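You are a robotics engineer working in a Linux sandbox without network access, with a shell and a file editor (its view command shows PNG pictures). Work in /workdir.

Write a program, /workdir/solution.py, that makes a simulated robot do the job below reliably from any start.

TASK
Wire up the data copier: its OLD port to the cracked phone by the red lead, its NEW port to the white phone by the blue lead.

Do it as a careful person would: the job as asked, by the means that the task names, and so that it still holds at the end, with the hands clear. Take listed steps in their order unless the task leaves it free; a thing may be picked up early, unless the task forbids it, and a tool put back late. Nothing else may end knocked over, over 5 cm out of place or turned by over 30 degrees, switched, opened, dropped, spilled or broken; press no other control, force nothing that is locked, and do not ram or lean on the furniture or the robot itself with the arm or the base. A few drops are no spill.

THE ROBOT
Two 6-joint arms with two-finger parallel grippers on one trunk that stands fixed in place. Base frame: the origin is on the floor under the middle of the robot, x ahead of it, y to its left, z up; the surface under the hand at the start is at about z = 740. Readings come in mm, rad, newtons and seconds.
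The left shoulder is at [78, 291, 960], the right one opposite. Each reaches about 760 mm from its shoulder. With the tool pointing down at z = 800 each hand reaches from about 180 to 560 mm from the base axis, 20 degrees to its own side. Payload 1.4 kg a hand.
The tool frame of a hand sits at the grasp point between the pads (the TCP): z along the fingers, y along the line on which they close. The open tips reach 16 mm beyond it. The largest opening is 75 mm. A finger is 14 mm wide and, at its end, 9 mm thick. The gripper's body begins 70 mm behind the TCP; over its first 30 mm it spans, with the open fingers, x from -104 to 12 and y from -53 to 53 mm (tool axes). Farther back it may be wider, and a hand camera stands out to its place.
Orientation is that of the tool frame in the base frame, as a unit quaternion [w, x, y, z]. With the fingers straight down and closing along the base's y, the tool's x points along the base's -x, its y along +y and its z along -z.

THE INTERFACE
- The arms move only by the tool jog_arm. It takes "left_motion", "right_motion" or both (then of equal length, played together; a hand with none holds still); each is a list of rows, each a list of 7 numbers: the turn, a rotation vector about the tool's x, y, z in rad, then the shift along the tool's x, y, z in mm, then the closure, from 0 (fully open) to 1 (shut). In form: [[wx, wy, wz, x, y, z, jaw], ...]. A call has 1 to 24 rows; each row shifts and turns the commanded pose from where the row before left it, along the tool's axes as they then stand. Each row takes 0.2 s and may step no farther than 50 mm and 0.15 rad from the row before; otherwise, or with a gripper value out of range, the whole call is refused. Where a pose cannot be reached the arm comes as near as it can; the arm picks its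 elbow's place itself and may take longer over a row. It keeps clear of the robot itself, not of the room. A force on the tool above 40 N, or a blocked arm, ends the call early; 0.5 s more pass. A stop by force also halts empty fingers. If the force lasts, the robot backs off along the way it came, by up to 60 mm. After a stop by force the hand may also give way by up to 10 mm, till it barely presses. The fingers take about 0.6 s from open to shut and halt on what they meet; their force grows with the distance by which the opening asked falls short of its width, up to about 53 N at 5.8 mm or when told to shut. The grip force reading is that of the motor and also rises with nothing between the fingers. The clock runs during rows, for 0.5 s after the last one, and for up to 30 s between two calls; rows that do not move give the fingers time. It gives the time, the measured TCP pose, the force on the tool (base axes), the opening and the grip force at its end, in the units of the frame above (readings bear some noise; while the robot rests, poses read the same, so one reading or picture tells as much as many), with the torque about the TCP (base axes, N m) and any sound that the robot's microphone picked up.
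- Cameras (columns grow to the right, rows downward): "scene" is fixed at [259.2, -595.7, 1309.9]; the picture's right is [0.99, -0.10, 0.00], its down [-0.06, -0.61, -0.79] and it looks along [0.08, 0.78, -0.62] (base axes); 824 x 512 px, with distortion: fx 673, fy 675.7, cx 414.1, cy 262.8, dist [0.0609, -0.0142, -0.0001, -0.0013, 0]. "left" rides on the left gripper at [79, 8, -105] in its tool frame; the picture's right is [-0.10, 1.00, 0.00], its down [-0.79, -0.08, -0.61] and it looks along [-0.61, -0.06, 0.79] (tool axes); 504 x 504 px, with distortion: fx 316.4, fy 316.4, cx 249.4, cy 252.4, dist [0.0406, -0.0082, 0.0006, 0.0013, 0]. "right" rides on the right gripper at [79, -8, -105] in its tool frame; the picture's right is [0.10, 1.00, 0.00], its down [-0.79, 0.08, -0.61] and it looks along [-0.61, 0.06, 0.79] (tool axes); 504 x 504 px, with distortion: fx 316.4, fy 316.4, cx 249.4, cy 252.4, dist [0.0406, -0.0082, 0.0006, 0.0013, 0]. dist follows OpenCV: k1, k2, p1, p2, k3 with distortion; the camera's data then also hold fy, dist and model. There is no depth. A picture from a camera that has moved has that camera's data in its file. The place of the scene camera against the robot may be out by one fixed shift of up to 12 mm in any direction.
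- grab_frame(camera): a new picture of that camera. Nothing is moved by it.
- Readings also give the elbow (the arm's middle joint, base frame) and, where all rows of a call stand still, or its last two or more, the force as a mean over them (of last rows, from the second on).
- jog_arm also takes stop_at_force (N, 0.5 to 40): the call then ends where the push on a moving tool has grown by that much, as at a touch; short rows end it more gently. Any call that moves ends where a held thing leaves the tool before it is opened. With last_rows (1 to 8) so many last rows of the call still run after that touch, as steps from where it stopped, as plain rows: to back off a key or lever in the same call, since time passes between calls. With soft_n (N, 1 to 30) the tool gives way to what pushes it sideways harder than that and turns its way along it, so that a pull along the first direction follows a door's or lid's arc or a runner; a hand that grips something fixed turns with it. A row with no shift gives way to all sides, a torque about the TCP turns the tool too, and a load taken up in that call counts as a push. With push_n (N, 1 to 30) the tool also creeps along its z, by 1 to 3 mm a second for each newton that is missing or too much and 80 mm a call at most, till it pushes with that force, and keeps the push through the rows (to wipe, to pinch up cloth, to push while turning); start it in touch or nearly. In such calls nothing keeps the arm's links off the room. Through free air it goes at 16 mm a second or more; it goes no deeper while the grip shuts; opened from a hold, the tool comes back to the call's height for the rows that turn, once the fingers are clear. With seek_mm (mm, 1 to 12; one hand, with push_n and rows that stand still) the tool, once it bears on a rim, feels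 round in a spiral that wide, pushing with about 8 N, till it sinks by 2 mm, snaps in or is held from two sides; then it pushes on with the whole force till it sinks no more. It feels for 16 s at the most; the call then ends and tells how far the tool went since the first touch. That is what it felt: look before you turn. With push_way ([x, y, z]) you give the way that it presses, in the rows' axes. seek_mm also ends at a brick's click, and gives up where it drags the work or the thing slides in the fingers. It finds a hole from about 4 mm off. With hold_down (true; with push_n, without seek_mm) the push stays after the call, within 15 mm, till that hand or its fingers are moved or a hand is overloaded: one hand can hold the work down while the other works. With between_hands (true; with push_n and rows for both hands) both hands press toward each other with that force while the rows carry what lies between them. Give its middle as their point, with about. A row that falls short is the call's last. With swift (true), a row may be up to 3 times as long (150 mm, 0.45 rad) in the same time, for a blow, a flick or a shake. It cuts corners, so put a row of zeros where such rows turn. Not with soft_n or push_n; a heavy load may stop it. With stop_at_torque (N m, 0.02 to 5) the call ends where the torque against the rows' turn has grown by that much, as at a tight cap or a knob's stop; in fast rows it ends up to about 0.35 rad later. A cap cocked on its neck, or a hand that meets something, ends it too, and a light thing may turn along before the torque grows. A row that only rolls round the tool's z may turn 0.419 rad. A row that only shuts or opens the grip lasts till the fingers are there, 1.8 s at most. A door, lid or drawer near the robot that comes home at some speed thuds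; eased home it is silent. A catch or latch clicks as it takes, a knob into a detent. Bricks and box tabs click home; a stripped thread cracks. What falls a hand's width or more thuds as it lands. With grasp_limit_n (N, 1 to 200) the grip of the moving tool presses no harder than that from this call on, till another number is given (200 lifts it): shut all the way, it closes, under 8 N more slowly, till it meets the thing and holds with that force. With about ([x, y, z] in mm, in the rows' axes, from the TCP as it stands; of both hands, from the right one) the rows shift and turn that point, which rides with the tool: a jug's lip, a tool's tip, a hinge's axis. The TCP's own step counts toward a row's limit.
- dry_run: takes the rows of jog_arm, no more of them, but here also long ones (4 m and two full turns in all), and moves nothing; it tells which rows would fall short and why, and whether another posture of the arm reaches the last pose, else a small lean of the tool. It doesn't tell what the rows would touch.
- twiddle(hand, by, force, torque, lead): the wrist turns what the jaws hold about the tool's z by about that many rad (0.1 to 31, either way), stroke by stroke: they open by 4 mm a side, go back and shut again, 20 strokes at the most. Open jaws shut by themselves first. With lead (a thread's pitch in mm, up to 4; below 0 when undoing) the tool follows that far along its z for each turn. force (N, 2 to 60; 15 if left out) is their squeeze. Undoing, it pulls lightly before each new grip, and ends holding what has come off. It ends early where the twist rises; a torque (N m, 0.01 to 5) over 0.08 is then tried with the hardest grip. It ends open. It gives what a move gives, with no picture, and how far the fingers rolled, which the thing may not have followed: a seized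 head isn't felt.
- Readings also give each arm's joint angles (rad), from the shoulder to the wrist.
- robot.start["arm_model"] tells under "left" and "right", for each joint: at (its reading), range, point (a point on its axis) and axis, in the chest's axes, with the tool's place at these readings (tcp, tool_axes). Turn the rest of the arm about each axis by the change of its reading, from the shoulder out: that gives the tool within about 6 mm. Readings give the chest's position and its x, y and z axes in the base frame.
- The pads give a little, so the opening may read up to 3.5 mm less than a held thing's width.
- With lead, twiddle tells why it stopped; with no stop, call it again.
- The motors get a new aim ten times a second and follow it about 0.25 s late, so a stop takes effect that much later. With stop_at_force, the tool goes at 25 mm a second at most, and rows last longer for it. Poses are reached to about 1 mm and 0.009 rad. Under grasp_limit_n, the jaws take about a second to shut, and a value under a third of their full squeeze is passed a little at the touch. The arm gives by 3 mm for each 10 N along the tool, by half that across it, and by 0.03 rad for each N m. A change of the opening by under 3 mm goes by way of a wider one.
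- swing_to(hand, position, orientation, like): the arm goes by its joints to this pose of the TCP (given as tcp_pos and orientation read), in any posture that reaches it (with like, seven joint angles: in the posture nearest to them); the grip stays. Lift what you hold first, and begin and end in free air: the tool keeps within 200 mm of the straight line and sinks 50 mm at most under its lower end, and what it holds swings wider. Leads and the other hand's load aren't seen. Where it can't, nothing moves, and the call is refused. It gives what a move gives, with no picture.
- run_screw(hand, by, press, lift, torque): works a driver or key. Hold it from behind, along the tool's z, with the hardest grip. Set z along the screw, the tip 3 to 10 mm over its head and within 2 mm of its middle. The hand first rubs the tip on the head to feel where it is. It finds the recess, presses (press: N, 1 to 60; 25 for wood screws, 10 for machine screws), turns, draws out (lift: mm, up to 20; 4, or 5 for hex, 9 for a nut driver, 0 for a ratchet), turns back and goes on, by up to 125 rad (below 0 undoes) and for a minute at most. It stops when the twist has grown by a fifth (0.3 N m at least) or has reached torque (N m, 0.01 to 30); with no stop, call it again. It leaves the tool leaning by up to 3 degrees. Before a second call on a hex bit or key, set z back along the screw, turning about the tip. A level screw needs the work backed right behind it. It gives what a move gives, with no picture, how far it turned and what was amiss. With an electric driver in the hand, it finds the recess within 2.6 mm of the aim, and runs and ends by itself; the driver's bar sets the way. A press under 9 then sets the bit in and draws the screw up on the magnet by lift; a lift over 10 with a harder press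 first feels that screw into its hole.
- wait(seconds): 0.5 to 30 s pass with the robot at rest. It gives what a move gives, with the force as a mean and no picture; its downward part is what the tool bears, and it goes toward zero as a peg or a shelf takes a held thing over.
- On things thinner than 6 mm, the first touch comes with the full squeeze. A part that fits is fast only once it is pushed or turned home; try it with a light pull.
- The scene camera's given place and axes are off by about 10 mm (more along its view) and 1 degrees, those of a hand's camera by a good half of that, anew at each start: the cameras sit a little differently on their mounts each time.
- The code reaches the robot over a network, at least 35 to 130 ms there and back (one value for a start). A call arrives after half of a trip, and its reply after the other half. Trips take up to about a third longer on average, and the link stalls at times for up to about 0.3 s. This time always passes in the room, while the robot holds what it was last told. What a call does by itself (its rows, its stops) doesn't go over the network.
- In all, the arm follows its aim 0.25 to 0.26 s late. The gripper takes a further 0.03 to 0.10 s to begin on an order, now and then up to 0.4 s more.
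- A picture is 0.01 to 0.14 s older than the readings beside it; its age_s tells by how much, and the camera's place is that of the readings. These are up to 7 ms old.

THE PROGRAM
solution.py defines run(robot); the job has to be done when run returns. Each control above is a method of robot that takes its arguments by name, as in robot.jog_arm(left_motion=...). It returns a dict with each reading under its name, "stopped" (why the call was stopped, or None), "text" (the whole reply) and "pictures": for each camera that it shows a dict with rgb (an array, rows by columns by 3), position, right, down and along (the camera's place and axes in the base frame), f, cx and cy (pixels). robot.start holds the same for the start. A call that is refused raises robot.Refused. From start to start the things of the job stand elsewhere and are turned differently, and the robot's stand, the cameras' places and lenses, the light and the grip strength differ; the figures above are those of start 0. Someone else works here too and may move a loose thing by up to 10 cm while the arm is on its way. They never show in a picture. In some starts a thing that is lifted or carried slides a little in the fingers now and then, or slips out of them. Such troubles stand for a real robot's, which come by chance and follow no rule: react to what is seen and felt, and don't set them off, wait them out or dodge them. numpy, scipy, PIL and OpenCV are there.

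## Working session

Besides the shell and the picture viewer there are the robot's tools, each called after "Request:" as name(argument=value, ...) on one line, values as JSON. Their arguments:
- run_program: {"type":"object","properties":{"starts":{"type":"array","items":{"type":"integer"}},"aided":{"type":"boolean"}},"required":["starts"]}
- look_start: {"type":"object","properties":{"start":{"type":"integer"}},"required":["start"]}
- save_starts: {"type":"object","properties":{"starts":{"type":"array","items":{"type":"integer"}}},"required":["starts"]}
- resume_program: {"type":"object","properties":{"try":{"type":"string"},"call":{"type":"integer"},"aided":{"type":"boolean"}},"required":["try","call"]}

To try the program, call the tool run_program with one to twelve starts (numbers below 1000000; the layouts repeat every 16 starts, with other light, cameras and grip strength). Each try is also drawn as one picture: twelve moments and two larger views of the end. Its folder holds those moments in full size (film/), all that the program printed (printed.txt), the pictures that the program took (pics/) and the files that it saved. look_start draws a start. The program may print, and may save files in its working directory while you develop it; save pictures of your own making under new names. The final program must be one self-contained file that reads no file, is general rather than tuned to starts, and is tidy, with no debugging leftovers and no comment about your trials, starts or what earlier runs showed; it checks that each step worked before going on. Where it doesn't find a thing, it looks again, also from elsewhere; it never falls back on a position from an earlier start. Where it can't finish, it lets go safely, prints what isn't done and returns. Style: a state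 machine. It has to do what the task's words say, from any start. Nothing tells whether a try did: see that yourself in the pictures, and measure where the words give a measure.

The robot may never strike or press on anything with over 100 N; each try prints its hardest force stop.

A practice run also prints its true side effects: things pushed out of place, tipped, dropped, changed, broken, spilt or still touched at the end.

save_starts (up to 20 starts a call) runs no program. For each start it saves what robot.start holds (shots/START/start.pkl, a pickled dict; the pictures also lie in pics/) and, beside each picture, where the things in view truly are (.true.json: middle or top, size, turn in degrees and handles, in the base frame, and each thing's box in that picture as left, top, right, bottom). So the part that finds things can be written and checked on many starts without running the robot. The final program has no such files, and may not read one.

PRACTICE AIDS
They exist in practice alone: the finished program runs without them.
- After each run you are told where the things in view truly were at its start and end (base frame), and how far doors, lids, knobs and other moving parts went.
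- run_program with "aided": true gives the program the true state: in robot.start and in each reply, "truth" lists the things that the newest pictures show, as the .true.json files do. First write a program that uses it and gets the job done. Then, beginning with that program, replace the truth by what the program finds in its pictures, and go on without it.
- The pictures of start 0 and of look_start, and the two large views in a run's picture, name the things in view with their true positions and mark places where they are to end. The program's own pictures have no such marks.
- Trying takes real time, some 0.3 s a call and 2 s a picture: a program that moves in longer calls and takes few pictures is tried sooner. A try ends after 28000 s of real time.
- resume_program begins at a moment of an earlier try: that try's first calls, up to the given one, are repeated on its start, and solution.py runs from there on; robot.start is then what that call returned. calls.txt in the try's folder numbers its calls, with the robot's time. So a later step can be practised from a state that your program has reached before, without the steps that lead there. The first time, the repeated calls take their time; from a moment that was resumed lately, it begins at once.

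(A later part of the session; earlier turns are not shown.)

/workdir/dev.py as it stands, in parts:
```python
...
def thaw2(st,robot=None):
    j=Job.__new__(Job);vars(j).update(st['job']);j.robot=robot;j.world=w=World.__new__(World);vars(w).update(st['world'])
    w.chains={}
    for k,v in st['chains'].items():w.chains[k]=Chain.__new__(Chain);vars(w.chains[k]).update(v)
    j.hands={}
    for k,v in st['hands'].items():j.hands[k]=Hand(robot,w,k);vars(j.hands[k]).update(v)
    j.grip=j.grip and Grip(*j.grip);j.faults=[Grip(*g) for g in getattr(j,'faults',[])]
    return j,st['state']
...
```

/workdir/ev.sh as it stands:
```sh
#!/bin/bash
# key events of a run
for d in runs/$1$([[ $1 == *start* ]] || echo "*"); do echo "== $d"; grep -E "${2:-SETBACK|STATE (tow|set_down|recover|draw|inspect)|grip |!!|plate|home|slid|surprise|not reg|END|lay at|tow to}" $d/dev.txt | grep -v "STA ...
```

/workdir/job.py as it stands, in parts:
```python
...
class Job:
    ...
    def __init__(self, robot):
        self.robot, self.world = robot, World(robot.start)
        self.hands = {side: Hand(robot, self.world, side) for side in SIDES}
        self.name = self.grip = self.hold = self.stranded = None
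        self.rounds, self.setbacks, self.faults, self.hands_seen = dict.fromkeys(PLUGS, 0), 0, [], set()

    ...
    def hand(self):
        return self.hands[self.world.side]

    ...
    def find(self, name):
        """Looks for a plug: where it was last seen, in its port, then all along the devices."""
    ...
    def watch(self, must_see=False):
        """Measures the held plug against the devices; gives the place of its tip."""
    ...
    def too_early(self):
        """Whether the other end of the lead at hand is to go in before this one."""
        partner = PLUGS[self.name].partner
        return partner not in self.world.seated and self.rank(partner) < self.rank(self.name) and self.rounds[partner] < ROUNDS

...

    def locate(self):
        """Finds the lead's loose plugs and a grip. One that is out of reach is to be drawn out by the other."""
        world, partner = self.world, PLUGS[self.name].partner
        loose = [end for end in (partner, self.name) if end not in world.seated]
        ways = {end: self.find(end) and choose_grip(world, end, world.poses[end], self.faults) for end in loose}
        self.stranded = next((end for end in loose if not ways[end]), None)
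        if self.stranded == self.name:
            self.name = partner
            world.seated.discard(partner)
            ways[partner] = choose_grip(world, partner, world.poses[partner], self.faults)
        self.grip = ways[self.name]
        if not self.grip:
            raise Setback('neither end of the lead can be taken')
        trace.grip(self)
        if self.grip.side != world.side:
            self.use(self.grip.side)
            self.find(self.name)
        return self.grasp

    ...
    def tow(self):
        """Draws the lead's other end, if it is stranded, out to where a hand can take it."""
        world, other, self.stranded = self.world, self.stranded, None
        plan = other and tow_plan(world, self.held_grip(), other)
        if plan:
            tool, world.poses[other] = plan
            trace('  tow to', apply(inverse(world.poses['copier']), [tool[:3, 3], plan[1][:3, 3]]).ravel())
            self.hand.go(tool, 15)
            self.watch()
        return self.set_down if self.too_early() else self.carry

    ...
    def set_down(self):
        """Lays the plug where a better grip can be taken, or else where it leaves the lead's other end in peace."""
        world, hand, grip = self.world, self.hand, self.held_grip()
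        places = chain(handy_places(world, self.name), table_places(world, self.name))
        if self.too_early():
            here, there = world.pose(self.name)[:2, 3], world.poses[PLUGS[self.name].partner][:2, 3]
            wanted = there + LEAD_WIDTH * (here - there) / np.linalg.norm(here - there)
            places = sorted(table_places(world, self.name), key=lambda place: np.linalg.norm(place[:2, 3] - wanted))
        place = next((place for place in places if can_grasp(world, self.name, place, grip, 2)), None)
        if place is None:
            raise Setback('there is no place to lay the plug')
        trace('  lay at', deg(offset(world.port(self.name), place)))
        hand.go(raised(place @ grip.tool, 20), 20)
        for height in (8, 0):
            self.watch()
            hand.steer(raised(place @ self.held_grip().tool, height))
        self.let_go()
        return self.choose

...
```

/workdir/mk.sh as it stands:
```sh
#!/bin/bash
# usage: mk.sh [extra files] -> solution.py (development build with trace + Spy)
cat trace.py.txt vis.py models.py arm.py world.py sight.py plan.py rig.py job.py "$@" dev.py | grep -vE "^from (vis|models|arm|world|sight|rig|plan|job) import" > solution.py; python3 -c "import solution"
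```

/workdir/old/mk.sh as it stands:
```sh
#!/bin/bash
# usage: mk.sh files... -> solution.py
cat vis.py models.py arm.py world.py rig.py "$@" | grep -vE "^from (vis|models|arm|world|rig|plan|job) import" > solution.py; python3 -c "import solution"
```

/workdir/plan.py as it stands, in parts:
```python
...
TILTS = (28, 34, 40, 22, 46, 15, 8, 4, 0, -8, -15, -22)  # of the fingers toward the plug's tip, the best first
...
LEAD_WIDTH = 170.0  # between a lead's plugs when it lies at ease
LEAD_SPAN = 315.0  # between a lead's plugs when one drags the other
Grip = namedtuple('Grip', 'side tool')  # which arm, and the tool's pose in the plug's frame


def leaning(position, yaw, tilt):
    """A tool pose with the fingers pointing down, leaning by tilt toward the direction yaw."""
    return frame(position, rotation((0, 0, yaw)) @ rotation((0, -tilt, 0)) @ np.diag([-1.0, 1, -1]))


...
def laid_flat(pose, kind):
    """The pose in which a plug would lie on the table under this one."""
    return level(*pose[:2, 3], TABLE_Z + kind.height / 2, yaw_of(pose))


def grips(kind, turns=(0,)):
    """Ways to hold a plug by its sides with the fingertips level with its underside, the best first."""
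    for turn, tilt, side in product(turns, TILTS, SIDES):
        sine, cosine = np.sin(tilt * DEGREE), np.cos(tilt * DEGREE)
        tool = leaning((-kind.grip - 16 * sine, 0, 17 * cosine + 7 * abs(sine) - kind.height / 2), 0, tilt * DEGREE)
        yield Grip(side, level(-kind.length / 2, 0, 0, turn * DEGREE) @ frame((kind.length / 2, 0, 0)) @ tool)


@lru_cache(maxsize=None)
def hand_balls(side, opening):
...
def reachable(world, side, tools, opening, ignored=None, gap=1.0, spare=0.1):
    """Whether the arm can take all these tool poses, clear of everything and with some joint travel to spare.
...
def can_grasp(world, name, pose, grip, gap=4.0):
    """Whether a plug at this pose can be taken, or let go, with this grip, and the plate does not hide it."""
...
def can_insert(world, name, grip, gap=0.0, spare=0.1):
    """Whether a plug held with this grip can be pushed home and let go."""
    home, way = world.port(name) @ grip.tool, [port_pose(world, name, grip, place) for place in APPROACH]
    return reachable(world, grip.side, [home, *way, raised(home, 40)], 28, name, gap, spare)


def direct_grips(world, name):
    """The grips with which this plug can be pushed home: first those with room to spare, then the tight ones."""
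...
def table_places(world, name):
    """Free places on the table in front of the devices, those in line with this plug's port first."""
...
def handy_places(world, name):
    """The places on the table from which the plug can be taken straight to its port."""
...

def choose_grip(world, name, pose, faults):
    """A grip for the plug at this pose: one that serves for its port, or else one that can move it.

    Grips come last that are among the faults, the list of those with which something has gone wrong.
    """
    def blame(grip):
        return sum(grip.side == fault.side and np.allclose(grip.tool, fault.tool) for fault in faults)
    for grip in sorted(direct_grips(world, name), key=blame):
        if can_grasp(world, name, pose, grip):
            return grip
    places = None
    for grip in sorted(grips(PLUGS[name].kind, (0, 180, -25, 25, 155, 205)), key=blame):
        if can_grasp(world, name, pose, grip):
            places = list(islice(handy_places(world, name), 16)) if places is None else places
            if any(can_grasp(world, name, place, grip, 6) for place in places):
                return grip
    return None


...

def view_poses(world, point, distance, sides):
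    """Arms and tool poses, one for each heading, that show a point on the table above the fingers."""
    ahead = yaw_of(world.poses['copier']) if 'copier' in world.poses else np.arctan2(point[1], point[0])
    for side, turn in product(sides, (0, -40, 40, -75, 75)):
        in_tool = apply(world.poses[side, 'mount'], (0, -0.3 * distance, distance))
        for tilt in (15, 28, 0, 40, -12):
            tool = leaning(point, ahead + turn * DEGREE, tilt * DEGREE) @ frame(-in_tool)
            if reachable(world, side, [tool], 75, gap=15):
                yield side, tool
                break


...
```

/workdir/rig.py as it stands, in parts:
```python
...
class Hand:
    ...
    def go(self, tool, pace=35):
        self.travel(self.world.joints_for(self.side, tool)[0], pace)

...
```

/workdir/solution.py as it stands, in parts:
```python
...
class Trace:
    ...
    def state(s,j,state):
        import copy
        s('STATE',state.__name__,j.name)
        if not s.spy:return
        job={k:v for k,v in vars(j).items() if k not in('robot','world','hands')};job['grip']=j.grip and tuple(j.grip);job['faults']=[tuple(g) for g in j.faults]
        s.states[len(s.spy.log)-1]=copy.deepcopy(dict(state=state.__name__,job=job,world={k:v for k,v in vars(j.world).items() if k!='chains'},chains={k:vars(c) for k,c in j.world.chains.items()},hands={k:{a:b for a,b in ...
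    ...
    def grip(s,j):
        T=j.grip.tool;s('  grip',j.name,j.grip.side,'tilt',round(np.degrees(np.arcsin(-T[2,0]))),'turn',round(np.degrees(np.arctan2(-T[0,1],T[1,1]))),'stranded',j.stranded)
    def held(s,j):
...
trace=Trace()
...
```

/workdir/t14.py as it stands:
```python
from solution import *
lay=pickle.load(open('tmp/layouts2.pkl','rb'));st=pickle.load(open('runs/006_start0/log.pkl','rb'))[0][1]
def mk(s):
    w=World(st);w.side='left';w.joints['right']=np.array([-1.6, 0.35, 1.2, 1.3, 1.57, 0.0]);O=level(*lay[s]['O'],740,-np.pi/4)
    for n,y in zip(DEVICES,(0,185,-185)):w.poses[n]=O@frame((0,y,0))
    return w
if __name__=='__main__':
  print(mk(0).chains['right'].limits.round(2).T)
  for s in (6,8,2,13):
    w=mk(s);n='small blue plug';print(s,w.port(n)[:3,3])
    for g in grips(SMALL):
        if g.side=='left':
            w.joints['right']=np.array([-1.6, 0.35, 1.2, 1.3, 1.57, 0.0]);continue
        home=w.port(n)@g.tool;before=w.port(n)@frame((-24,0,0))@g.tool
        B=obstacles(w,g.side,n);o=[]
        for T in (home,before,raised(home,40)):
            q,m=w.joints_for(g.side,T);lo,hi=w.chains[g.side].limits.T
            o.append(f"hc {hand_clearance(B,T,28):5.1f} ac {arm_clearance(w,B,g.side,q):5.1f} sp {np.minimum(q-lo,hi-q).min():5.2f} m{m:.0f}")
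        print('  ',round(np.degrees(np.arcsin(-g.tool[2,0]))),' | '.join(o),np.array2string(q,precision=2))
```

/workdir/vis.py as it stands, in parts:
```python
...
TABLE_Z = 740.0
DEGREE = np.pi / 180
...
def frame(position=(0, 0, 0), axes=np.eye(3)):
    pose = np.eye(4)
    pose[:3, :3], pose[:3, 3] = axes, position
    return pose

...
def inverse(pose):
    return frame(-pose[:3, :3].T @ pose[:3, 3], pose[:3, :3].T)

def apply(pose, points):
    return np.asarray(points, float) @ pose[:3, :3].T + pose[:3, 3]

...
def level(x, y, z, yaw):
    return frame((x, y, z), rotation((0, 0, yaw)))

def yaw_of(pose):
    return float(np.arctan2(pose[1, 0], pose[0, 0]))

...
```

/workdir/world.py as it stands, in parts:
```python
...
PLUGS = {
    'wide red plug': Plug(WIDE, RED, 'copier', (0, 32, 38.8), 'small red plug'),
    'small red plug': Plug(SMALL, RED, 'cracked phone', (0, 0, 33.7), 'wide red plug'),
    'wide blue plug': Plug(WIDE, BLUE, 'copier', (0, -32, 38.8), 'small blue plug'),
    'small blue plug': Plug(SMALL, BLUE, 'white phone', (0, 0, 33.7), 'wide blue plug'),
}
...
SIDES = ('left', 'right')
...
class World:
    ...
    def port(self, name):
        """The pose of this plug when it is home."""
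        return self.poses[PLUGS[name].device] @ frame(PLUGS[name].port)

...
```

```bash
cd /workdir && python3 - <<'E'
p=open('plan.py').read()
a=p.index('def choose_grip');b=p.index('def view_poses')
p=p[:a]+'''def useful_grips(world, name, faults):
    """The grips for a plug where it is: first those that serve for its port, then those that can move it.

    Grips come last that are among the faults, the list of those with which something has gone wrong.
    """
    def blame(grip):
        return sum(grip.side == fault.side and np.allclose(grip.tool, fault.tool) for fault in faults)
    pose, places = world.poses[name], None
    yield from (grip for grip in sorted(direct_grips(world, name), key=blame) if can_grasp(world, name, pose, grip))
    for grip in sorted(grips(PLUGS[name].kind, (0, 180, -25, 25, 155, 205)), key=blame):
        if can_grasp(world, name, pose, grip):
            places = list(islice(handy_places(world, name), 16)) if places is None else places
            if any(can_grasp(world, name, place, grip, 6) for place in places):
                yield grip


def cramped(world, name, pose):
    """Whether a plug at this pose lies too near the arms' plate for an easy grip."""
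    return apply(inverse(world.poses['plate']) @ pose, (-PLUGS[name].kind.grip, 0, 0))[0] < 225


def tow_ways(world, stranded):
    """Ways to draw a plug into the open by its lead: where it arrives, and poses to which the other end may be taken."""
    copier, kind, lies = world.poses['copier'], PLUGS[stranded].kind, world.poses[stranded]
    for drawn, turn in product(range(60, 220, 30), (90, -90, 80, -80, 100, -100, 70, -70, 60, -60)):
        along, way = level(*lies[:2, 3], TABLE_Z + kind.height / 2, yaw_of(copier) + turn * DEGREE), np.sign(turn)
        cord = apply(inverse(copier) @ along, [(drawn + step, 0, 0) for step in np.linspace(0, LEAD_SPAN, 12)])
        if not -170 < cord[0, 0] < -50 or cord[-1, 0] < -220 or ((cord[:, 0] > -30) & (np.abs(cord[:, 1]) < 100)).any():
            continue
        arrivals = [along @ level(drawn + step, 0, 0, -(turn + way * swing) * DEGREE) for step, swing in ((0, 35), (-30, 15), (15, 55))]
        if all(not cramped(world, stranded, pose) and any(can_grasp(world, stranded, pose, grip) for grip in grips(kind)) for pose in arrivals):
            end = apply(along, (drawn + LEAD_SPAN, 0, 70))
            yield arrivals[0], [level(*end, yaw_of(copier) + way * swing * DEGREE) for swing in (45, 20, 70, 0, 90)]


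def plan_take(world, name, unseen, faults):
    """The next thing to do for this plug: which end of its lead to take, how, and whether that is to tow the other."""
    partner = PLUGS[name].partner
    tries = [(name, None), (partner, name)]
    if partner not in world.seated:
        if cramped(world, name, world.poses[name]):
            tries.reverse()
        if partner in unseen or not any(useful_grips(world, partner, faults)):
            tries.insert(0, (name, partner))
    for end, towed in tries:
        ways = list(islice(tow_ways(world, towed), 6)) if towed else []
        for grip in useful_grips(world, end, faults) if end not in unseen and (ways or not towed) else []:
            if not towed:
                return end, grip, None
            for arrival, goals in ways:
                for goal in goals:
                    if reachable(world, grip.side, [goal @ grip.tool], 20, gap=10):
                        return end, grip, Tow(goal, arrival)
    return name, None, None


'''+p[b:]
p=p.replace('''# which arm, and the tool's pose in the plug's frame
''','''# which arm, and the tool's pose in the plug's frame
Tow = namedtuple('Tow', 'goal arrival')  # the poses to which the held plug is taken and the other end is drawn
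''')
open('plan.py','w').write(p)
j=open('job.py').read()
a=j.index('    def locate(self):');b=j.index('        if not self.grip:\n')
j=j[:a]+'''    def locate(self):
        """Finds the lead's loose plugs and a grip. One that is out of reach is to be drawn out by the other."""
        world = self.world
        unseen = [end for end in (PLUGS[self.name].partner, self.name) if end not in world.seated and not self.find(end)]
        self.name, self.grip, self.towing = plan_take(world, self.name, unseen, self.faults)
        world.seated.discard(self.name)
'''+j[b:]
a=j.index("        world, other, self.stranded = self.world");b=j.index("        return self.set_down if self.too_early()")
j=j[:a]+'''        tow, self.towing = self.towing, None
        if tow:
            trace('  tow to', apply(inverse(self.world.poses['copier']), [tow.goal[:3, 3], tow.arrival[:3, 3]]).ravel())
            self.hand.go(tow.goal @ self.grip.tool, 15)
            self.world.poses[PLUGS[self.name].partner] = tow.arrival
            self.watch()
'''+j[b:]
j=j.replace("self.hold = self.stranded = None","self.hold = self.towing = None")
open('job.py','w').write(j)
t=open('trace.py.txt').read()
t=t.replace("'stranded',j.stranded)","'tow',bool(j.towing),apply(inverse(j.world.poses['copier']),[j.world.poses[n][:3,3] for n in (j.name,PLUGS[j.name].partner) if n in j.world.poses])[:,:2].ravel().round())")
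t=t.replace("job['grip']=j.grip and tuple(j.grip);","job['grip']=j.grip and tuple(j.grip);job['towing']=j.towing and tuple(j.towing);")
open('trace.py.txt','w').write(t)
d=open('dev.py').read()
d=d.replace("j.grip=j.grip and Grip(*j.grip);","j.grip=j.grip and Grip(*j.grip);j.towing=getattr(j,'towing',None) and Tow(*j.towing);")
open('dev.py','w').write(d)
E
./mk.sh; cat > t13.py <<'E'
from t14 import *
import time,sys
def gs(g):
    if g is None:return 'none'
    T=g.tool;return f"{g.side[0]}{round(np.degrees(np.arcsin(-T[2,0])))}"+(f"/{round(np.degrees(np.arctan2(-T[0,1],T[1,1])))}" if T[1,1]<.99 else '')
def cf(w,P):return apply(inverse(w.poses['copier']),P[:3,3])[:2].round()
for s in map(int,sys.argv[1:]):
    w=mk(s);t0=time.time();out=[]
    for n,p in PLUGS.items():
        x,y,a=lay[s][n];w.poses[n]=level(x,y,744,a*DEGREE)@frame(((p.kind.length+8-p.kind.shell_length)/2,0,0))
    for n in ('wide red plug','small red plug','small blue plug','wide blue plug'):
        e,g,T=plan_take(w,n,[],[]);out.append(e[0]+':'+gs(g)+('' if g is None or can_insert(w,e,g) else '*'))
        if T:
            w.poses[PLUGS[e].partner]=T.arrival;out[-1]+=f' tow {cf(w,T.goal)}{cf(w,T.arrival)}'
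            if e!=n:
                e,g,T=plan_take(w,n,[],[]);out.append(e[0]+':'+gs(g)+('' if g is None or can_insert(w,e,g) else '*'))
        w.poses[n]=w.port(n);w.seated.add(n)
    print(s,' | '.join(out),round(time.time()-t0,1),flush=True)
E
(python3 t13.py 0 1 2 3 4 5 6 7 > tmp/o1.txt 2>&1 &) ; python3 t13.py 8 9 10 11 12 13 14 15; sleep 25; cat tmp/o1.txt
```

```text
8 w:l34 | s:l28 | w:l-8* tow [-125.  218.][-71. -93.] | s:r8 | w:l-8* 74.0
9 w:l34 | s:l40 | s:r28 | w:l34 14.5
10 w:l34 | s:l28/25* | s:r-8* | w:l34 35.5
11 w:l34 | s:l34 | s:l15/-25* | w:l34 29.7
12 w:l34 | s:l34 | s:r15 | w:l15* 34.9
13 w:l34 | s:l28 | s:l22/-25* | w:none 51.2
14 w:l34 | s:l34 | s:l28/-25* | w:l34 25.0
15 w:l34 | s:l28 | w:l34 tow [-105.  192.][ -50. -118.] | s:r8 | w:l34 18.6
0 w:l34 | s:l28 | w:l34 tow [-136.  187.][-136. -128.] | s:l28 | w:l34 23.0
1 w:l34 | s:l46/25* | s:r8 | w:l34 19.7
2 w:l34 | s:l28 | w:l34 tow [-145.  256.][-145.  -59.] | s:l28* | w:l34 25.4
3 w:l34 | s:l34 | w:l34 tow [-106.  211.][-51. -99.] | s:r22 | w:l34 23.5
4 w:l34 | s:l28 | w:l15/-25* tow [-52. 161.][ -52. -154.] | s:r8 | w:r-8* 52.7
5 w:l34 | s:l28 | w:l28/25* tow [-53. 202.][-107. -108.] | s:l28* | w:l28/25* 66.9
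6 w:l34 | s:l34 | w:l34 tow [-64. 240.][-64. -75.] | s:l28* | w:l34 30.3
7 w:r34 | s:l40/25* | s:r4 | w:r34 22.3
```

```bash
cd /workdir && sed -i 's/if not -170 < cord\[0, 0\] < -50 or cord\[-1, 0\] < -220 or ((cord\[:, 0\] > -30) \& (np.abs(cord\[:, 1\]) < 100)).any():/if not -170 < cord[0, 0] < -35 or cord[-1, 0] < -220 or ((cord[:, 0] > -12) \& (np.abs(cord[:, 1]) < 80)).any():/' plan.py && ./mk.sh && (python3 t13.py 3 4 15 > tmp/o1.txt 2>&1 &) ; python3 t13.py 13 5 8; cat tmp/o1.txt
```

```text
13 w:l34 | s:l28 | s:r4/-25* tow [  62. -343.][-45. -47.] | w:l28 15.6
5 w:l34 | s:l28 | w:l28/25* tow [-53. 202.][-107. -108.] | s:l28* | w:l28/25* 44.3
8 w:l34 | s:l28 | w:l-8* tow [-125.  218.][-71. -93.] | s:r8 | w:l-8* 53.9
3 w:l34 | s:l34 | w:l34 tow [-90. 122.][ -35. -188.] | s:r28 | w:l34 15.5
4 w:l34 | s:l28 | w:l15/-25* tow [-52. 161.][ -52. -154.] | s:r8 | w:r-8* 32.7
15 w:l34 | s:l28 | w:l34 tow [-100.  163.][ -45. -147.] | s:r8 | w:l34 15.2
```

Request:
run_program(starts=[2,13,4,6], aided=true)

```text
start 2: the program ran to its end; ended at 391 s after 212 calls; force stops 0; side effects: none; picture: runs/023_start2/film.png
truly, at the start (base frame, mm): red data lead middle [417.0, 81.0, 742.0]; wide red plug middle [427.0, -35.0, 744.0], turned -123.0 degrees; small red plug middle [529.0, 82.0, 744.0], turned -141.0 degrees; blue data lead middle [194.0, 8.0, 740.0]; wide blue plug middle [309.0, 16.0, 745.0], turned -137.0 degrees; small blue plug middle [211.0, -103.0, 744.0], turned -119.0 degrees
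truly, at the end (base frame, mm): red data lead middle [417.0, 21.0, 763.0]; wide red plug middle [422.0, -94.0, 779.0], turned -135.0 degrees; small red plug middle [531.0, 14.0, 774.0], turned -135.0 degrees; blue data lead middle [261.0, -134.0, 764.0]; wide blue plug middle [377.0, -139.0, 779.0], turned -135.0 degrees; small blue plug middle [269.0, -248.0, 774.0], turned -135.0 degrees; mailer lid middle [111.0, -570.0, 741.0], turned to -0.0 degrees (shut 90.0, open 0.0); mailer back wall middle [49.0, -509.0, 741.0], turned to -0.0 degrees (shut 90.0, open 0.0); mailer tuck flap middle [170.0, -630.0, 741.0], turned to -0.0 degrees (shut 90.0, open 0.0); mailer left lid wing middle [189.0, -492.0, 741.0], turned to 0.0 degrees (shut 90.0, open 0.0); mailer right lid wing middle [32.0, -649.0, 741.0], turned to 0.0 degrees (shut 90.0, open 0.0); mailer left back ear middle [133.0, -423.0, 741.0], turned to 0.0 degrees (shut 90.0, open 0.0); mailer right back ear middle [-37.0, -592.0, 741.0], turned to 0.0 degrees (shut 90.0, open 0.0); mailer leaflet middle [243.0, -773.0, 873.0], turned -135.0 degrees; mailer middle [-14.0, -445.0, 741.0], turned -135.0 degrees; mailer left outer wall middle [78.0, -353.0, 741.0], turned to -0.0 degrees (shut 90.0, open 0.0)
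truly, parts that move: mailer left inner wall turns from 90 (shut) to 0 (open) degrees: 0 at the start, 0 to 0 on the way, 0 at the end; mailer left back ear turns from 90 (shut) to 0 (open) degrees: 0 at the start, 0 to 0 on the way, 0 at the end; mailer tuck flap turns from 90 (shut) to 0 (open) degrees: -0 at the start, -0 to -0 on the way, -0 at the end; mailer left lid wing turns from 90 (shut) to 0 (open) degrees: 0 at the start, 0 to 0 on the way, 0 at the end; mailer lid turns from 90 (shut) to 0 (open) degrees: -0 at the start, -0 to -0 on the way, -0 at the end; mailer back wall turns from 90 (shut) to 0 (open) degrees: -0 at the start, -0 to -0 on the way, -0 at the end; mailer left wall top turns from 90 (shut) to 0 (open) degrees: 0 at the start, 0 to 0 on the way, 0 at the end; mailer left outer wall turns from 90 (shut) to 0 (open) degrees: -0 at the start, -0 to -0 on the way, -0 at the end
All four plugs are home.

start 13: the program ran to its end; ended at 352 s after 183 calls; force stops 0; side effects: none; picture: runs/023_start13/film.png
truly, at the start (base frame, mm): red data lead middle [471.0, 98.0, 742.0]; wide red plug middle [462.0, -18.0, 744.0], turned -133.0 degrees; small red plug middle [582.0, 80.0, 744.0], turned -151.0 degrees; blue data lead middle [247.0, -48.0, 742.0]; wide blue plug middle [362.0, -61.0, 744.0], turned -148.0 degrees; small blue plug middle [243.0, -160.0, 744.0], turned -130.0 degrees; mailer left inner wall middle [129.0, -303.0, 741.0], turned to 0.0 degrees (shut 90.0, open 0.0)
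truly, at the end (base frame, mm): red data lead middle [417.0, 22.0, 765.0]; wide red plug middle [422.0, -94.0, 779.0], turned -135.0 degrees; small red plug middle [531.0, 14.0, 774.0], turned -135.0 degrees; blue data lead middle [261.0, -134.0, 764.0]; wide blue plug middle [377.0, -139.0, 779.0], turned -135.0 degrees; small blue plug middle [269.0, -248.0, 774.0], turned -135.0 degrees; mailer lid middle [111.0, -570.0, 741.0], turned to -0.0 degrees (shut 90.0, open 0.0); mailer back wall middle [49.0, -509.0, 741.0], turned to -0.0 degrees (shut 90.0, open 0.0); mailer right lid wing middle [32.0, -649.0, 741.0], turned to 0.0 degrees (shut 90.0, open 0.0); mailer tuck flap middle [170.0, -630.0, 741.0], turned to -0.0 degrees (shut 90.0, open 0.0); mailer right back ear middle [-37.0, -592.0, 741.0], turned to 0.0 degrees (shut 90.0, open 0.0); mailer left lid wing middle [189.0, -492.0, 741.0], turned to 0.0 degrees (shut 90.0, open 0.0); mailer leaflet middle [243.0, -773.0, 873.0], turned -135.0 degrees; mailer right outer wall middle [-107.0, -538.0, 741.0], turned to -0.0 degrees (shut 90.0, open 0.0); mailer right wall top middle [-132.0, -563.0, 741.0], turned to 0.0 degrees (shut 90.0, open 0.0); mailer right inner wall middle [-157.0, -588.0, 741.0], turned to 0.0 degrees (shut 90.0, open 0.0)
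truly, parts that move: mailer left inner wall turns from 90 (shut) to 0 (open) degrees: 0 at the start, 0 to 0 on the way, 0 at the end; mailer left back ear turns from 90 (shut) to 0 (open) degrees: 0 at the start, 0 to 0 on the way, 0 at the end; mailer left lid wing turns from 90 (shut) to 0 (open) degrees: 0 at the start, 0 to 0 on the way, 0 at the end; mailer lid turns from 90 (shut) to 0 (open) degrees: -0 at the start, -0 to -0 on the way, -0 at the end; mailer tuck flap turns from 90 (shut) to 0 (open) degrees: -0 at the start, -0 to -0 on the way, -0 at the end; mailer back wall turns from 90 (shut) to 0 (open) degrees: -0 at the start, -0 to -0 on the way, -0 at the end; mailer right lid wing turns from 90 (shut) to 0 (open) degrees: 0 at the start, 0 to 0 on the way, 0 at the end; mailer right back ear turns from 90 (shut) to 0 (open) degrees: 0 at the start, 0 to 0 on the way, 0 at the end
All four plugs are home.

start 4: the program ran to its end; ended at 597 s after 274 calls; force stops 0; side effects: none; picture: runs/023_start4/film.png
truly, at the start (base frame, mm): red data lead middle [335.0, 49.0, 742.0]; wide red plug middle [340.0, -67.0, 744.0], turned -126.0 degrees; small red plug middle [447.0, 45.0, 744.0], turned -144.0 degrees; blue data lead middle [142.0, -157.0, 742.0]; wide blue plug middle [252.0, -119.0, 744.0], turned -123.0 degrees; small blue plug middle [187.0, -260.0, 744.0], turned -105.0 degrees; mailer left inner wall middle [129.0, -303.0, 741.0], turned to 0.0 degrees (shut 90.0, open 0.0); mailer left back ear middle [133.0, -423.0, 741.0], turned to 0.0 degrees (shut 90.0, open 0.0); mailer left lid wing middle [189.0, -492.0, 741.0], turned to 0.0 degrees (shut 90.0, open 0.0)
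truly, at the end (base frame, mm): red data lead middle [417.0, 21.0, 763.0]; wide red plug middle [422.0, -94.0, 779.0], turned -135.0 degrees; small red plug middle [531.0, 14.0, 774.0], turned -135.0 degrees; blue data lead middle [272.0, -120.0, 752.0]; wide blue plug middle [404.0, -75.0, 744.0], turned -112.0 degrees; small blue plug middle [269.0, -248.0, 774.0], turned -135.0 degrees; mailer lid middle [111.0, -570.0, 741.0], turned to -0.0 degrees (shut 90.0, open 0.0); mailer left lid wing middle [189.0, -492.0, 741.0], turned to 0.0 degrees (shut 90.0, open 0.0); mailer back wall middle [49.0, -509.0, 741.0], turned to -0.0 degrees (shut 90.0, open 0.0); mailer tuck flap middle [170.0, -630.0, 741.0], turned to -0.0 degrees (shut 90.0, open 0.0); mailer left back ear middle [133.0, -423.0, 741.0], turned to 0.0 degrees (shut 90.0, open 0.0); mailer right lid wing middle [32.0, -649.0, 741.0], turned to 0.0 degrees (shut 90.0, open 0.0); mailer middle [-14.0, -445.0, 741.0], turned -135.0 degrees; mailer right back ear middle [-37.0, -592.0, 741.0], turned to 0.0 degrees (shut 90.0, open 0.0); mailer leaflet middle [243.0, -773.0, 873.0], turned -135.0 degrees; mailer right outer wall middle [-107.0, -538.0, 741.0], turned to -0.0 degrees (shut 90.0, open 0.0)
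truly, parts that move: mailer left inner wall turns from 90 (shut) to 0 (open) degrees: 0 at the start, 0 to 0 on the way, 0 at the end; mailer left back ear turns from 90 (shut) to 0 (open) degrees: 0 at the start, 0 to 0 on the way, 0 at the end; mailer left lid wing turns from 90 (shut) to 0 (open) degrees: 0 at the start, 0 to 0 on the way, 0 at the end; mailer tuck flap turns from 90 (shut) to 0 (open) degrees: -0 at the start, -0 to -0 on the way, -0 at the end; mailer lid turns from 90 (shut) to 0 (open) degrees: -0 at the start, -0 to -0 on the way, -0 at the end; mailer left wall top turns from 90 (shut) to 0 (open) degrees: 0 at the start, 0 to 0 on the way, 0 at the end; mailer left outer wall turns from 90 (shut) to 0 (open) degrees: -0 at the start, -0 to -0 on the way, -0 at the end; mailer back wall turns from 90 (shut) to 0 (open) degrees: -0 at the start, -0 to -0 on the way, -0 at the end
wide blue plug: neither end of the lead can be taken
wide blue plug: neither end of the lead can be taken
wide blue plug: neither end of the lead can be taken
wide blue plug: neither end of the lead can be taken
wide blue plug: neither end of the lead can be taken
wide blue plug: neither end of the lead can be taken
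wide blue plug: neither end of the lead can be taken
Not done: the wide blue plug is not in the copier.

start 6: the program ran to its end; ended at 408 s after 210 calls; force stops 0; side effects: none; picture: runs/023_start6/film.png
truly, at the start (base frame, mm): red data lead middle [395.0, -7.0, 742.0]; wide red plug middle [407.0, -122.0, 744.0], turned -122.0 degrees; small red plug middle [507.0, -3.0, 744.0], turned -140.0 degrees; blue data lead middle [180.0, -188.0, 742.0]; wide blue plug middle [296.0, -177.0, 744.0], turned -136.0 degrees; small blue plug middle [200.0, -299.0, 744.0], turned -118.0 degrees
truly, at the end (base frame, mm): red data lead middle [382.0, -85.0, 762.0]; wide red plug middle [387.0, -200.0, 779.0], turned -135.0 degrees; small red plug middle [495.0, -92.0, 774.0], turned -135.0 degrees; blue data lead middle [233.0, -228.0, 756.0]; wide blue plug middle [341.0, -245.0, 780.0], turned -135.0 degrees; small blue plug middle [272.0, -280.0, 744.0], turned -78.0 degrees; mailer left back ear middle [97.0, -529.0, 741.0], turned to 0.0 degrees (shut 90.0, open 0.0); mailer left lid wing middle [154.0, -598.0, 741.0], turned to 0.0 degrees (shut 90.0, open 0.0); mailer left outer wall middle [43.0, -459.0, 741.0], turned to -0.0 degrees (shut 90.0, open 0.0); mailer back wall middle [13.0, -615.0, 741.0], turned to -0.0 degrees (shut 90.0, open 0.0); mailer lid middle [75.0, -676.0, 741.0], turned to -0.0 degrees (shut 90.0, open 0.0); mailer middle [-50.0, -552.0, 741.0], turned -135.0 degrees; mailer tuck flap middle [134.0, -736.0, 741.0], turned to -0.0 degrees (shut 90.0, open 0.0); mailer right back ear middle [-73.0, -698.0, 741.0], turned to 0.0 degrees (shut 90.0, open 0.0); mailer right lid wing middle [-3.0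, -755.0, 741.0], turned to 0.0 degrees (shut 90.0, open 0.0); mailer right outer wall middle [-142.0, -644.0, 741.0], turned to -0.0 degrees (shut 90.0, open 0.0)
truly, parts that move: mailer left inner wall turns from 90 (shut) to 0 (open) degrees: 0 at the start, 0 to 0 on the way, 0 at the end; mailer left back ear turns from 90 (shut) to 0 (open) degrees: 0 at the start, 0 to 0 on the way, 0 at the end; mailer left lid wing turns from 90 (shut) to 0 (open) degrees: 0 at the start, 0 to 0 on the way, 0 at the end; mailer left outer wall turns from 90 (shut) to 0 (open) degrees: -0 at the start, -0 to -0 on the way, -0 at the end; mailer back wall turns from 90 (shut) to 0 (open) degrees: -0 at the start, -0 to -0 on the way, -0 at the end; mailer left wall top turns from 90 (shut) to 0 (open) degrees: 0 at the start, 0 to 0 on the way, 0 at the end; mailer lid turns from 90 (shut) to 0 (open) degrees: -0 at the start, -0 to -0 on the way, -0 at the end; mailer tuck flap turns from 90 (shut) to 0 (open) degrees: -0 at the start, -0 to -0 on the way, -0 at the end
small blue plug: neither end of the lead can be taken
small blue plug: neither end of the lead can be taken
small blue plug: neither end of the lead can be taken
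small blue plug: neither end of the lead can be taken
small blue plug: neither end of the lead can be taken
small blue plug: neither end of the lead can be taken
Not done: the small blue plug is not in the white phone.
```

```bash
cd /workdir; ./ev.sh 023 "SETBACK|STATE (set_down|draw)|grip .*blue|!! [a-z]|slid|surprise|not reg|END|lay at|tow to" | uniq | cut -c1-130 | grep -v "neither" ; python3 - <<'E'
from t14 import *
import glob
for s in (2,13,4,6):
    d=f'runs/023_start{s}';O=level(*lay[s]['O'],740,-np.pi/4)
    log=pickle.load(open(d+'/log.pkl','rb'));last={};out=[]
    for i,(n,r) in enumerate(log):
        for t in r.get('truth',[]):
            if t['name'] in('small blue plug','wide blue plug'):
                v=(*apply(inverse(O),t['centre']),(t['yaw']+135+180)%360-180);l=last.get(t['name'])
                if l is None or max(abs(a-b) for a,b in zip(v,l))>14: out.append(f"{t['name'][0]}{i}:{v[0]:.0f},{v[1]:.0f},{v[2]:.0f},{v[3]:.0f}");last[t['name']]=v
    print(s,' '.join(out))
E
```

```text
== runs/023_start13
c89 p41   grip small blue plug right tilt 15 turn -25 tow True [ -81. -140.  -66.    9.]
c103 p47   slid [ 0.6  0.   1.4  0.1 -5.1  0. ]
c103 p47   tow to [  60.6 -343.    74.5  -46.3  -46.7    4.5]
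c105 p48   surprise 4 (36, 76, 0.58) 0.6
c105 p48   surprise 10 (83, 76, 0.58) 0.6
c132 p61   grip wide blue plug left tilt 34 turn 0 tow False [ -27.  -36.   -1. -185.]
c183 p84 END t 351.6 cpu 105.52
== runs/023_start2
c91 p42   grip wide blue plug left tilt 34 turn 0 tow True [-158.   30. -144. -120.]
c102 p47   tow to [-144.   254.9   74.  -144.   -60.1    4. ]
c104 p48 STATE set_down wide blue plug
c104 p48   lay at [-165.   160.   -34.3    0.     0.     0. ]
c115 p52   grip small blue plug right tilt 8 turn 0 tow False [-142.  -44. -164.  127.]
c123 p55   surprise 4 (20, 34, 0.57) 0.56
c123 p55   surprise 3 (15, 111, 0.41) 0.56
c123 p55   surprise 10 (49, 34, 0.57) 0.56
c165 p75   grip wide blue plug left tilt 40 turn 0 tow False [-149.   72.   -1. -185.]
c212 p96 END t 391.1 cpu 109.53
== runs/023_start4
c91 p42   grip wide blue plug left tilt -8 turn 0 tow True [-103. -103.  -51. -244.]
c106 p49   tow to [-126.6  184.5   74.   -71.9 -125.7    4. ]
c108 p50 STATE set_down wide blue plug
c108 p50   lay at [-130.    40.   -34.3    0.     0.   -45. ]
c119 p54   grip small blue plug left tilt 8 turn 0 tow False [ -91.  -94. -123.    9.]
c130 p59 STATE set_down small blue plug
c130 p59   lay at [-60.   80.  -29.7  -0.    0.  -25. ]
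c141 p63   grip small blue plug right tilt 4 turn 155 tow True [ -71.  -99. -112.   19.]
c162 p72   tow to [  16.9 -334.4   74.5  -90.3  -38.2    4.5]
c165 p73 STATE set_down small blue plug
c165 p73   lay at [-60.   40.  -29.7  -0.    0.  -25. ]
c181 p79   grip small blue plug right tilt 8 turn 0 tow False [ -61. -146.  -27.   38.]
c271 p116   surprise 4 (25, 248, 0.78) 0.5
c271 p116   surprise 10 (60, 250, 0.76) 0.58
c274 p117 END t 596.7 cpu 227.01
== runs/023_start6
c105 p49   grip wide blue plug left tilt 34 turn 0 tow True [ -81.  -17.  -64. -166.]
c116 p54   tow to [   1.7  203.5   74.   -52.7 -106.7    4. ]
c119 p55 STATE set_down wide blue plug
c119 p55   lay at [-60.    0.  -34.3   0.    0.    0. ]
c166 p71   grip wide blue plug left tilt 34 turn 0 tow False [-61. -31. -37. -86.]
c210 p91 END t 408.3 cpu 153.59
2 w0:-173,30,5,-2 s0:-158,-123,4,16 w101:-175,32,26,-2 w103:-152,243,73,44 s103:-154,-46,5,-40 w105:-180,131,24,0 s105:-156,-43,4,0 w109:-178,129,5,0 s129:-156,-46,31,2 w131:-158,68,4,68 s131:-33,-182,52,0 s135:-26,-182,35,0 w179:-154,59,25,66 w181:-35,-32,57,0 w185:-30,-32,42,0 w195:-15,-31,39,0
13 w0:-80,13,4,-13 s0:-94,-141,4,5 s101:-94,-141,5,-18 s102:-93,-139,33,-18 w104:-44,-37,4,68 s104:46,-337,74,-44 w106:-39,-35,4,-7 s106:-29,-185,53,0 s110:-28,-185,35,0 s122:-13,-185,34,0 w151:-41,-33,29,-10 w153:-34,-30,62,0 w157:-34,-33,34,-1 w163:-18,-32,39,0
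4 w0:-117,-105,4,12 s0:-63,-251,4,30 w105:-121,-104,29,12 w107:-132,174,66,44 s107:-97,-108,5,-32 w109:-137,18,25,-45 s109:-104,-94,4,3 w113:-135,19,5,-45 s129:-107,-93,20,3 s131:-71,-99,21,-25 s135:-72,-101,4,-25 w136:-125,26,4,-27 s136:-83,-100,4,7 s160:-86,-98,4,-18 s161:-88,-98,33,-18 w163:-62,28,5,86 s163:21,-290,71,-106 w164:-53,14,4,83 s164:18,-305,71,-114 w166:-40,43,4,-12 s166:-71,-139,27,-26 s168:-72,-140,10,-25 s191:-74,-141,27,-23 w193:-40,34,4,22 s193:-32,-186,49,0 s197:-27,-184,34,0
6 w0:-94,-15,4,-1 s0:-76,-169,4,17 w115:-96,-16,24,-2 w117:3,202,71,44 s117:-52,-91,4,-52 w120:-74,-30,27,0 s120:-43,-97,4,57 w124:-74,-30,5,0 w180:-77,-28,23,-4 w182:-36,-32,56,-2 w188:-29,-31,37,-1 w194:-14,-31,39,0
```

```bash
cd /workdir && python3 - <<'E'
p=open('plan.py').read()
a=p.index('def grips(');b=p.index('@lru_cache')
p=p[:a]+'''def grips(kind):
    """Ways to hold a plug by its sides with the fingertips level with its underside, the best first."""
    for tilt, side in product(np.array(TILTS) * DEGREE, SIDES):
        sine, cosine = np.sin(tilt), np.cos(tilt)
        yield Grip(side, leaning((-kind.grip - 16 * sine, 0, 17 * cosine + 7 * abs(sine) - kind.height / 2), 0, tilt))


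def turned(kind, ways, turns):
    """These grips, turned round the plug; the closing fingers will swing it into line with them."""
    middle = frame((kind.length / 2, 0, 0))
    return [Grip(grip.side, inverse(middle) @ level(0, 0, 0, turn * DEGREE) @ middle @ grip.tool) for turn, grip in product(turns, ways)]


'''+p[b:]
p=p.replace('''    pose, places = world.poses[name], None
    yield from (grip for grip in sorted(direct_grips(world, name), key=blame) if can_grasp(world, name, pose, grip))
    for grip in sorted(grips(PLUGS[name].kind, (0, 180, -25, 25, 155, 205)), key=blame):
''','''    kind, pose, places = PLUGS[name].kind, world.poses[name], None
    for grip in sorted(turned(kind, direct_grips(world, name), (0, -20, 20)), key=blame):
        if can_grasp(world, name, pose, grip):
            yield grip
    for grip in sorted(turned(kind, grips(kind), (0, -25, 25, 180, 155, 205)), key=blame):
''')
open('plan.py','w').write(p)
E
./mk.sh; cat > t34.py <<'E'
from t14 import *
import sys
def gs(g):
    T=g.tool;return f"{g.side[0]}{round(np.degrees(np.arcsin(-T[2,0])))}"
s=int(sys.argv[1]);n=sys.argv[2]+' blue plug';w=mk(s)
for m in ('wide red plug','small red plug'):w.poses[m]=w.port(m);w.seated.add(m)
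D=direct_grips(w,n);print(s,n,[gs(g) for g in D]);k=PLUGS[n].kind
ys=range(60,-221,-20);print('     ',' '.join(f'{y:5d}' for y in ys))
for x in range(-20,-181,-20):
    row=[]
    for y in ys:
        row.append(''.join('#' if any(can_grasp(w,n,w.poses['copier']@level(x,y,4,a*DEGREE),g) for g in D) else '.' for a in (-45,-20,0,20,45)))
    print(f'{x:5d}',*row,flush=True)
E
(python3 t34.py 4 small > tmp/o1.txt; python3 t34.py 0 small >> tmp/o1.txt)& python3 t34.py 6 small; python3 t34.py 6 wide; wait; cat tmp/o1.txt
```

```text
6 small blue plug ['r8', 'r4']
         60    40    20     0   -20   -40   -60   -80  -100  -120  -140  -160  -180  -200  -220
  -20 ..... ..... ..... ..... ..... ..... ..... ..... #.... #.... ..... ..... ..... ..... .....
  -40 ..... ..... ..... ..... ..... ..... ..... #.... ##... ##... .#... ..... ..... ..... .....
  -60 ..... ..... ..... ..... ..... ..... ..... #.... ##... ##... #.... ..... ..... ..... .....
  -80 ..... ..... ..... ..... ..... ..... #.... #.... ##... #.... ..... ..... ..... ..... .....
 -100 ..... ..... ..... ..... .##.. .##.. ##... ##... #.... ..... ..... ..... ..... ..... .....
 -120 ..... ..... ..... ..... .##.. .#... .#... ..... ..... ..... ..... ..... ..... ..... .....
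 -140 ..... ..... ..... .#... .#... .#... ..... ..... ..... ..... ..... ..... ..... ..... .....
 -160 ..... ..... .##.. .#... .#... ..... ..... ..... ..... ..... ..... ..... ..... ..... .....
 -180 .###. .##.. .#... .#... ..... ..... ..... ..... ..... ..... ..... ..... ..... ..... .....
6 wide blue plug ['l34', 'r34', 'l40', 'r40', 'l46', 'r46', 'r28']
         60    40    20     0   -20   -40   -60   -80  -100  -120  -140  -160  -180  -200  -220
  -20 ..... ..... ..... ..... ..##. .##.. .##.. .##.. ##... ##... #.... #.... ..... ..... .....
  -40 ..... ..... ..... ...## ..#.. .##.. ###.. ##... ##... ##... #.... #.... ..... ..... .....
  -60 ..... ..... ..... ..... ..#.. ###.. ##... ##... ##... #.... #.... ..... ..... ..... .....
  -80 ..... ..... ..... ..... .##.. ##... ##... ##... #.... #.... ..... ..... ..... ..... .....
 -100 ..... ..... ..... ..... .#... ##... ##... #.... #.... ..... ..... ..... ..... ..... .....
 -120 ..... ..... ..#.. .#... ##... ##... #.... #.... ..... ..... ..... ..... ..... ..... .....
 -140 ..#.. ..... .#... ##... ##... #.... #.... ..... ..... ..... ..... ..... ..... ..... .....
 -160 ###.. ##... ##... ##... #.... #.... ..... ..... ..... ..... ..... ..... ..... ..... .....
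 -180 ##... ##... ##... #.... #.... ..... ..... ..... ..... ..... ..... ..... ..... ..... .....
4 small blue plug ['r8', 'r4']
         60    40    20     0   -20   -40   -60   -80  -100  -120  -140  -160  -180  -200  -220
  -20 ..... ..... ..... ..... ..... ..... ..... ..... #.... #.... ..... ..... ..... ..... .....
  -40 ..... ..... ..... ..... ..... ..... ..... ..... .#... .##.. .##.. ..... ..... ..... .....
  -60 ..... ..... ..... ..... ..... ..... ..... ..... .#... .##.. .##.. .#... ##... ..... .....
  -80 ..... ..... ..... ..... ..... ..... ..... ..... .#... .##.. .#... .#... ..... ..... .....
 -100 ..... ..... ..... ..... .###. .#### .#### .##.. .##.. .#... .#... ..... ..... ..... .....
 -120 ..... ..... ..... ..... .#### .#### .##.. .##.. .#... .#... ..... ..... ..... ..... .....
 -140 ..... ..... ..... .#.## .#### .##.. .##.. .#... .#... ..... ..... ..... ..... ..... .....
 -160 ..... ....# ..### ..### ..#.. ..#.. ..... ..... ..... ..... ..... ..... ..... ..... .....
 -180 ..### ..### ..### ..#.. ..#.. ..... ..... ..... ..... ..... ..... ..... ..... ..... .....
0 small blue plug ['l28', 'r28', 'l34', 'l40', 'r22', 'l46', 'r15', 'r8', 'l22', 'r4']
         60    40    20     0   -20   -40   -60   -80  -100  -120  -140  -160  -180  -200  -220
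  -20 ..... ..... ..... ..... ..##. .###. .#### .#### ##### ##### ####. ###.. .##.. .##.. .#...
  -40 ..... ..... ..... ....# .#### ##### ##### ##### ##### ##### ####. ###.. ###.. ##... ##...
  -60 ..... ..... ..... ....# .#### ##### ##### ##### ##### ##### ##### ##### ###.. ##... ##...
  -80 ..... ..... ..... ....# .#### ##### ##### ##### ##### ##### ##### ###.. ##... ##... #....
 -100 ..... ..... ....# ....# .#### ##### ##### ##### ##### ##### ###.. ##... ##... #.... .....
 -120 ..... ..... ..### .#### ##### ##### ##### ##### ##### ###.. ##... ##... #.... ..... .....
 -140 ...## ...## .#### ##### ##### ##### ##### ##### ###.. ##... ##... #.... ..... ..... .....
 -160 .#### .#### ##### ##### ##### ##### ##### ###.. ##... ##... #.... ..... ..... ..... .....
 -180 ##### ##### ##### ##### ##### ##### ###.. ##... ##... #.... ..... ..... ..... ..... .....
```

```bash
cd /workdir && python3 - <<'E'
p=open('plan.py').read()
a=p.index('def tow_ways');b=p.index('def view_poses')
p=p[:a]+'''def tow_ways(world, stranded):
    """Ways to draw a plug by its lead into the middle of where it can be taken to its port, the surest first."""
    copier, kind, lies = world.poses['copier'], PLUGS[stranded].kind, world.poses[stranded][:3, 3]
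    direct, ways = turned(kind, direct_grips(world, stranded)[:4], (0, -20, 20)), []
    places = [laid_flat(copier @ frame((x, y, 0)), kind) for x, y in product(range(-170, -20, 20), range(-240, 260, 20))]
    handy = [np.linalg.norm(place[:3, 3] - lies) < 280 and any(can_grasp(world, stranded, place, grip) for grip in direct) for place in places]
    sureness = cv2.blur(np.reshape(handy, (8, -1)).astype(float), (3, 3), borderType=cv2.BORDER_CONSTANT).ravel() * handy
    for place, sure in zip(places, sureness):
        drawn = np.linalg.norm(place[:3, 3] - lies)
        if sure > 0.3 and drawn > 70:
            cord = np.linspace(place[:3, 3], place[:3, 3] + (place[:3, 3] - lies) * LEAD_SPAN / drawn, 12)
            x, y, _ = apply(inverse(copier), cord).T
            if x[-1] > -260 and not ((x > -12) & (np.abs(y) < 80)).any():
                yaws = yaw_of(copier) + np.sign(y[-1] - y[0]) * np.array([45, 20, 70, 0]) * DEGREE
                ways += [(drawn / 600 - sure, Tow(level(*cord[-1, :2], TABLE_Z + 75, yaw), place)) for yaw in yaws]
    return [tow for _, tow in sorted(ways, key=lambda way: way[0])]


def plan_take(world, name, unseen, faults):
    """The next thing to do for this plug: which end of its lead to take, how, and whether that is to tow the other."""
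    partner = PLUGS[name].partner
    tries = [(name, None), (partner, name)]
    if partner not in world.seated:
        if cramped(world, name, world.poses[name]):
            tries.reverse()
        if partner in unseen or not any(useful_grips(world, partner, faults)):
            tries.insert(0, (name, partner))
    for end, towed in tries:
        tows = tow_ways(world, towed)[:120] if towed else [None]
        for grip, tow in product(islice(useful_grips(world, end, faults), 12 if towed else 1), tows):
            if end not in unseen and (not tow or reachable(world, grip.side, [tow.goal @ grip.tool], 20, gap=10)):
                return end, grip, tow
    return name, None, None


'''+p[b:]
open('plan.py','w').write(p)
j=open('job.py').read()
j=j.replace('''            places = sorted(table_places(world, self.name), key=lambda place: np.linalg.norm(place[:2, 3] - wanted))
''','''            places = [place for place in table_places(world, self.name) if np.linalg.norm(place[:2, 3] - there) > 0.9 * LEAD_WIDTH]
            places.sort(key=lambda place: np.linalg.norm(place[:2, 3] - wanted))
''')
open('job.py','w').write(j)
E
./mk.sh; (python3 t13.py 0 1 2 3 4 5 6 7 > tmp/o1.txt 2>&1 &) ; python3 t13.py 8 9 10 11 12 13 14 15; sleep 45; cat tmp/o1.txt
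```

```text
8 w:l34 | s:l28 | w:l-8* tow [-212.  278.][-110.  -20.] | s:r8 | w:l-8* 52.2
9 w:l34 | s:l40 | s:r28 | w:l34 14.2
10 w:l34 | s:l34/20* | s:r-8* | w:l34 17.3
11 w:l34 | s:l34 | s:r15/-20* | w:l34 9.4
12 w:l34 | s:l34 | s:r15 | w:l34/-20 9.3
13 w:l34 | s:l28 | s:r4/-20* tow [ 115. -340.][-30. -60.] | w:l34 22.6
14 w:l34 | s:l34 | s:l28/-20* | w:l34 11.9
15 w:l34 | s:l28 | w:l34 tow [-106.  190.][ -50. -120.] | s:r8 | w:l34 21.0
0 w:l34 | s:l28 | w:l34 tow [  2. 175.][-110. -120.] | s:r8 | w:l34 24.8
1 w:l34 | s:l46/25* | s:r8 | w:l34 21.8
2 w:l34 | s:l28 | w:l34 tow [-70. 269.][-130.  -40.] | s:r8 | w:l34 29.8
3 w:l34 | s:l34 | w:l34 tow [-137.  143.][ -50. -160.] | s:r22 | w:l34 19.9
4 w:l34 | s:l28 | w:r-8* tow [-136.  148.][ -70. -160.] | s:r4/-20* | w:r-8* 40.3
5 w:l34 | s:l28 | w:l34/20 tow [-82. 234.][-110.  -80.] | s:r4 | w:l34/20 24.7
6 w:l34 | s:l34 | w:l34 tow [-206.  280.][-110.  -20.] | s:r8 | w:l34 21.7
7 w:r34 | s:l46/20* | s:r4 | w:r34 9.7
```

```bash
cd /workdir && python3 - <<'E'
p=open('plan.py').read()
p=p.replace('''        tows = tow_ways(world, towed)[:120] if towed else [None]
        for grip, tow in product(islice(useful_grips(world, end, faults), 12 if towed else 1), tows):
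            if end not in unseen and (not tow or reachable(world, grip.side, [tow.goal @ grip.tool], 20, gap=10)):
                return end, grip, tow
''','''        ways = [] if end in unseen else list(islice(useful_grips(world, end, faults), 8 if towed else 1))
        for tow, grip in product(tow_ways(world, towed) if towed and ways else [None], ways):
            if not tow or reachable(world, grip.side, [tow.goal @ grip.tool], 20, gap=10):
                return end, grip, tow
''')
p=p.replace("drawn / 600 - sure","drawn / 1000 - sure")
open('plan.py','w').write(p)
E
./mk.sh; (python3 t13.py 0 2 3 4  > tmp/o1.txt 2>&1 &) ; python3 t13.py 5 6 8 13 15; cat tmp/o1.txt
```

```text
5 w:l34 | s:l28 | w:l34/20 tow [-82. 234.][-110.  -80.] | s:r4 | w:l34/20 26.4
6 w:l34 | s:l34 | w:l34 tow [-206.  280.][-110.  -20.] | s:r8 | w:l34 21.2
8 w:l34 | s:l28 | w:l-8* tow [-212.  278.][-110.  -20.] | s:r8 | w:l-8* 49.1
13 w:l34 | s:l28 | s:r4/-20* tow [ 115. -340.][-30. -60.] | w:l34 22.2
15 w:l34 | s:l28 | w:l34 tow [-106.  190.][ -50. -120.] | s:r8 | w:l34 12.9
0 w:l34 | s:l28 | w:l34 tow [  2. 175.][-110. -120.] | s:r8 | w:l34 24.9
2 w:l34 | s:l28 | w:r34 tow [ 245. -123.][ -70. -120.] | s:r4 | w:l34 20.1
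3 w:l34 | s:l34 | w:l34 tow [-137.  143.][ -50. -160.] | s:r22 | w:l34 19.5
4 w:l34 | s:l28 | w:l15/-25* tow [-46. 195.][ -50. -120.] | s:r8 | w:r-8* 34.2
```

```bash
cd /workdir && python3 - <<'E'
p=open('plan.py').read()
p=p.replace('''            if x[-1] > -260 and not ((x > -12) & (np.abs(y) < 80)).any():
''','''            if np.ptp(x) < 0.6 * np.ptp(y) and x[-1] > -260 and not ((x > -12) & (np.abs(y) < 80)).any():
''')
open('plan.py','w').write(p)
E
./mk.sh; python3 t13.py 2
```

```text
2 w:l34 | s:l28 | w:l34 tow [-70. 269.][-130.  -40.] | s:r8 | w:l34 12.8
```

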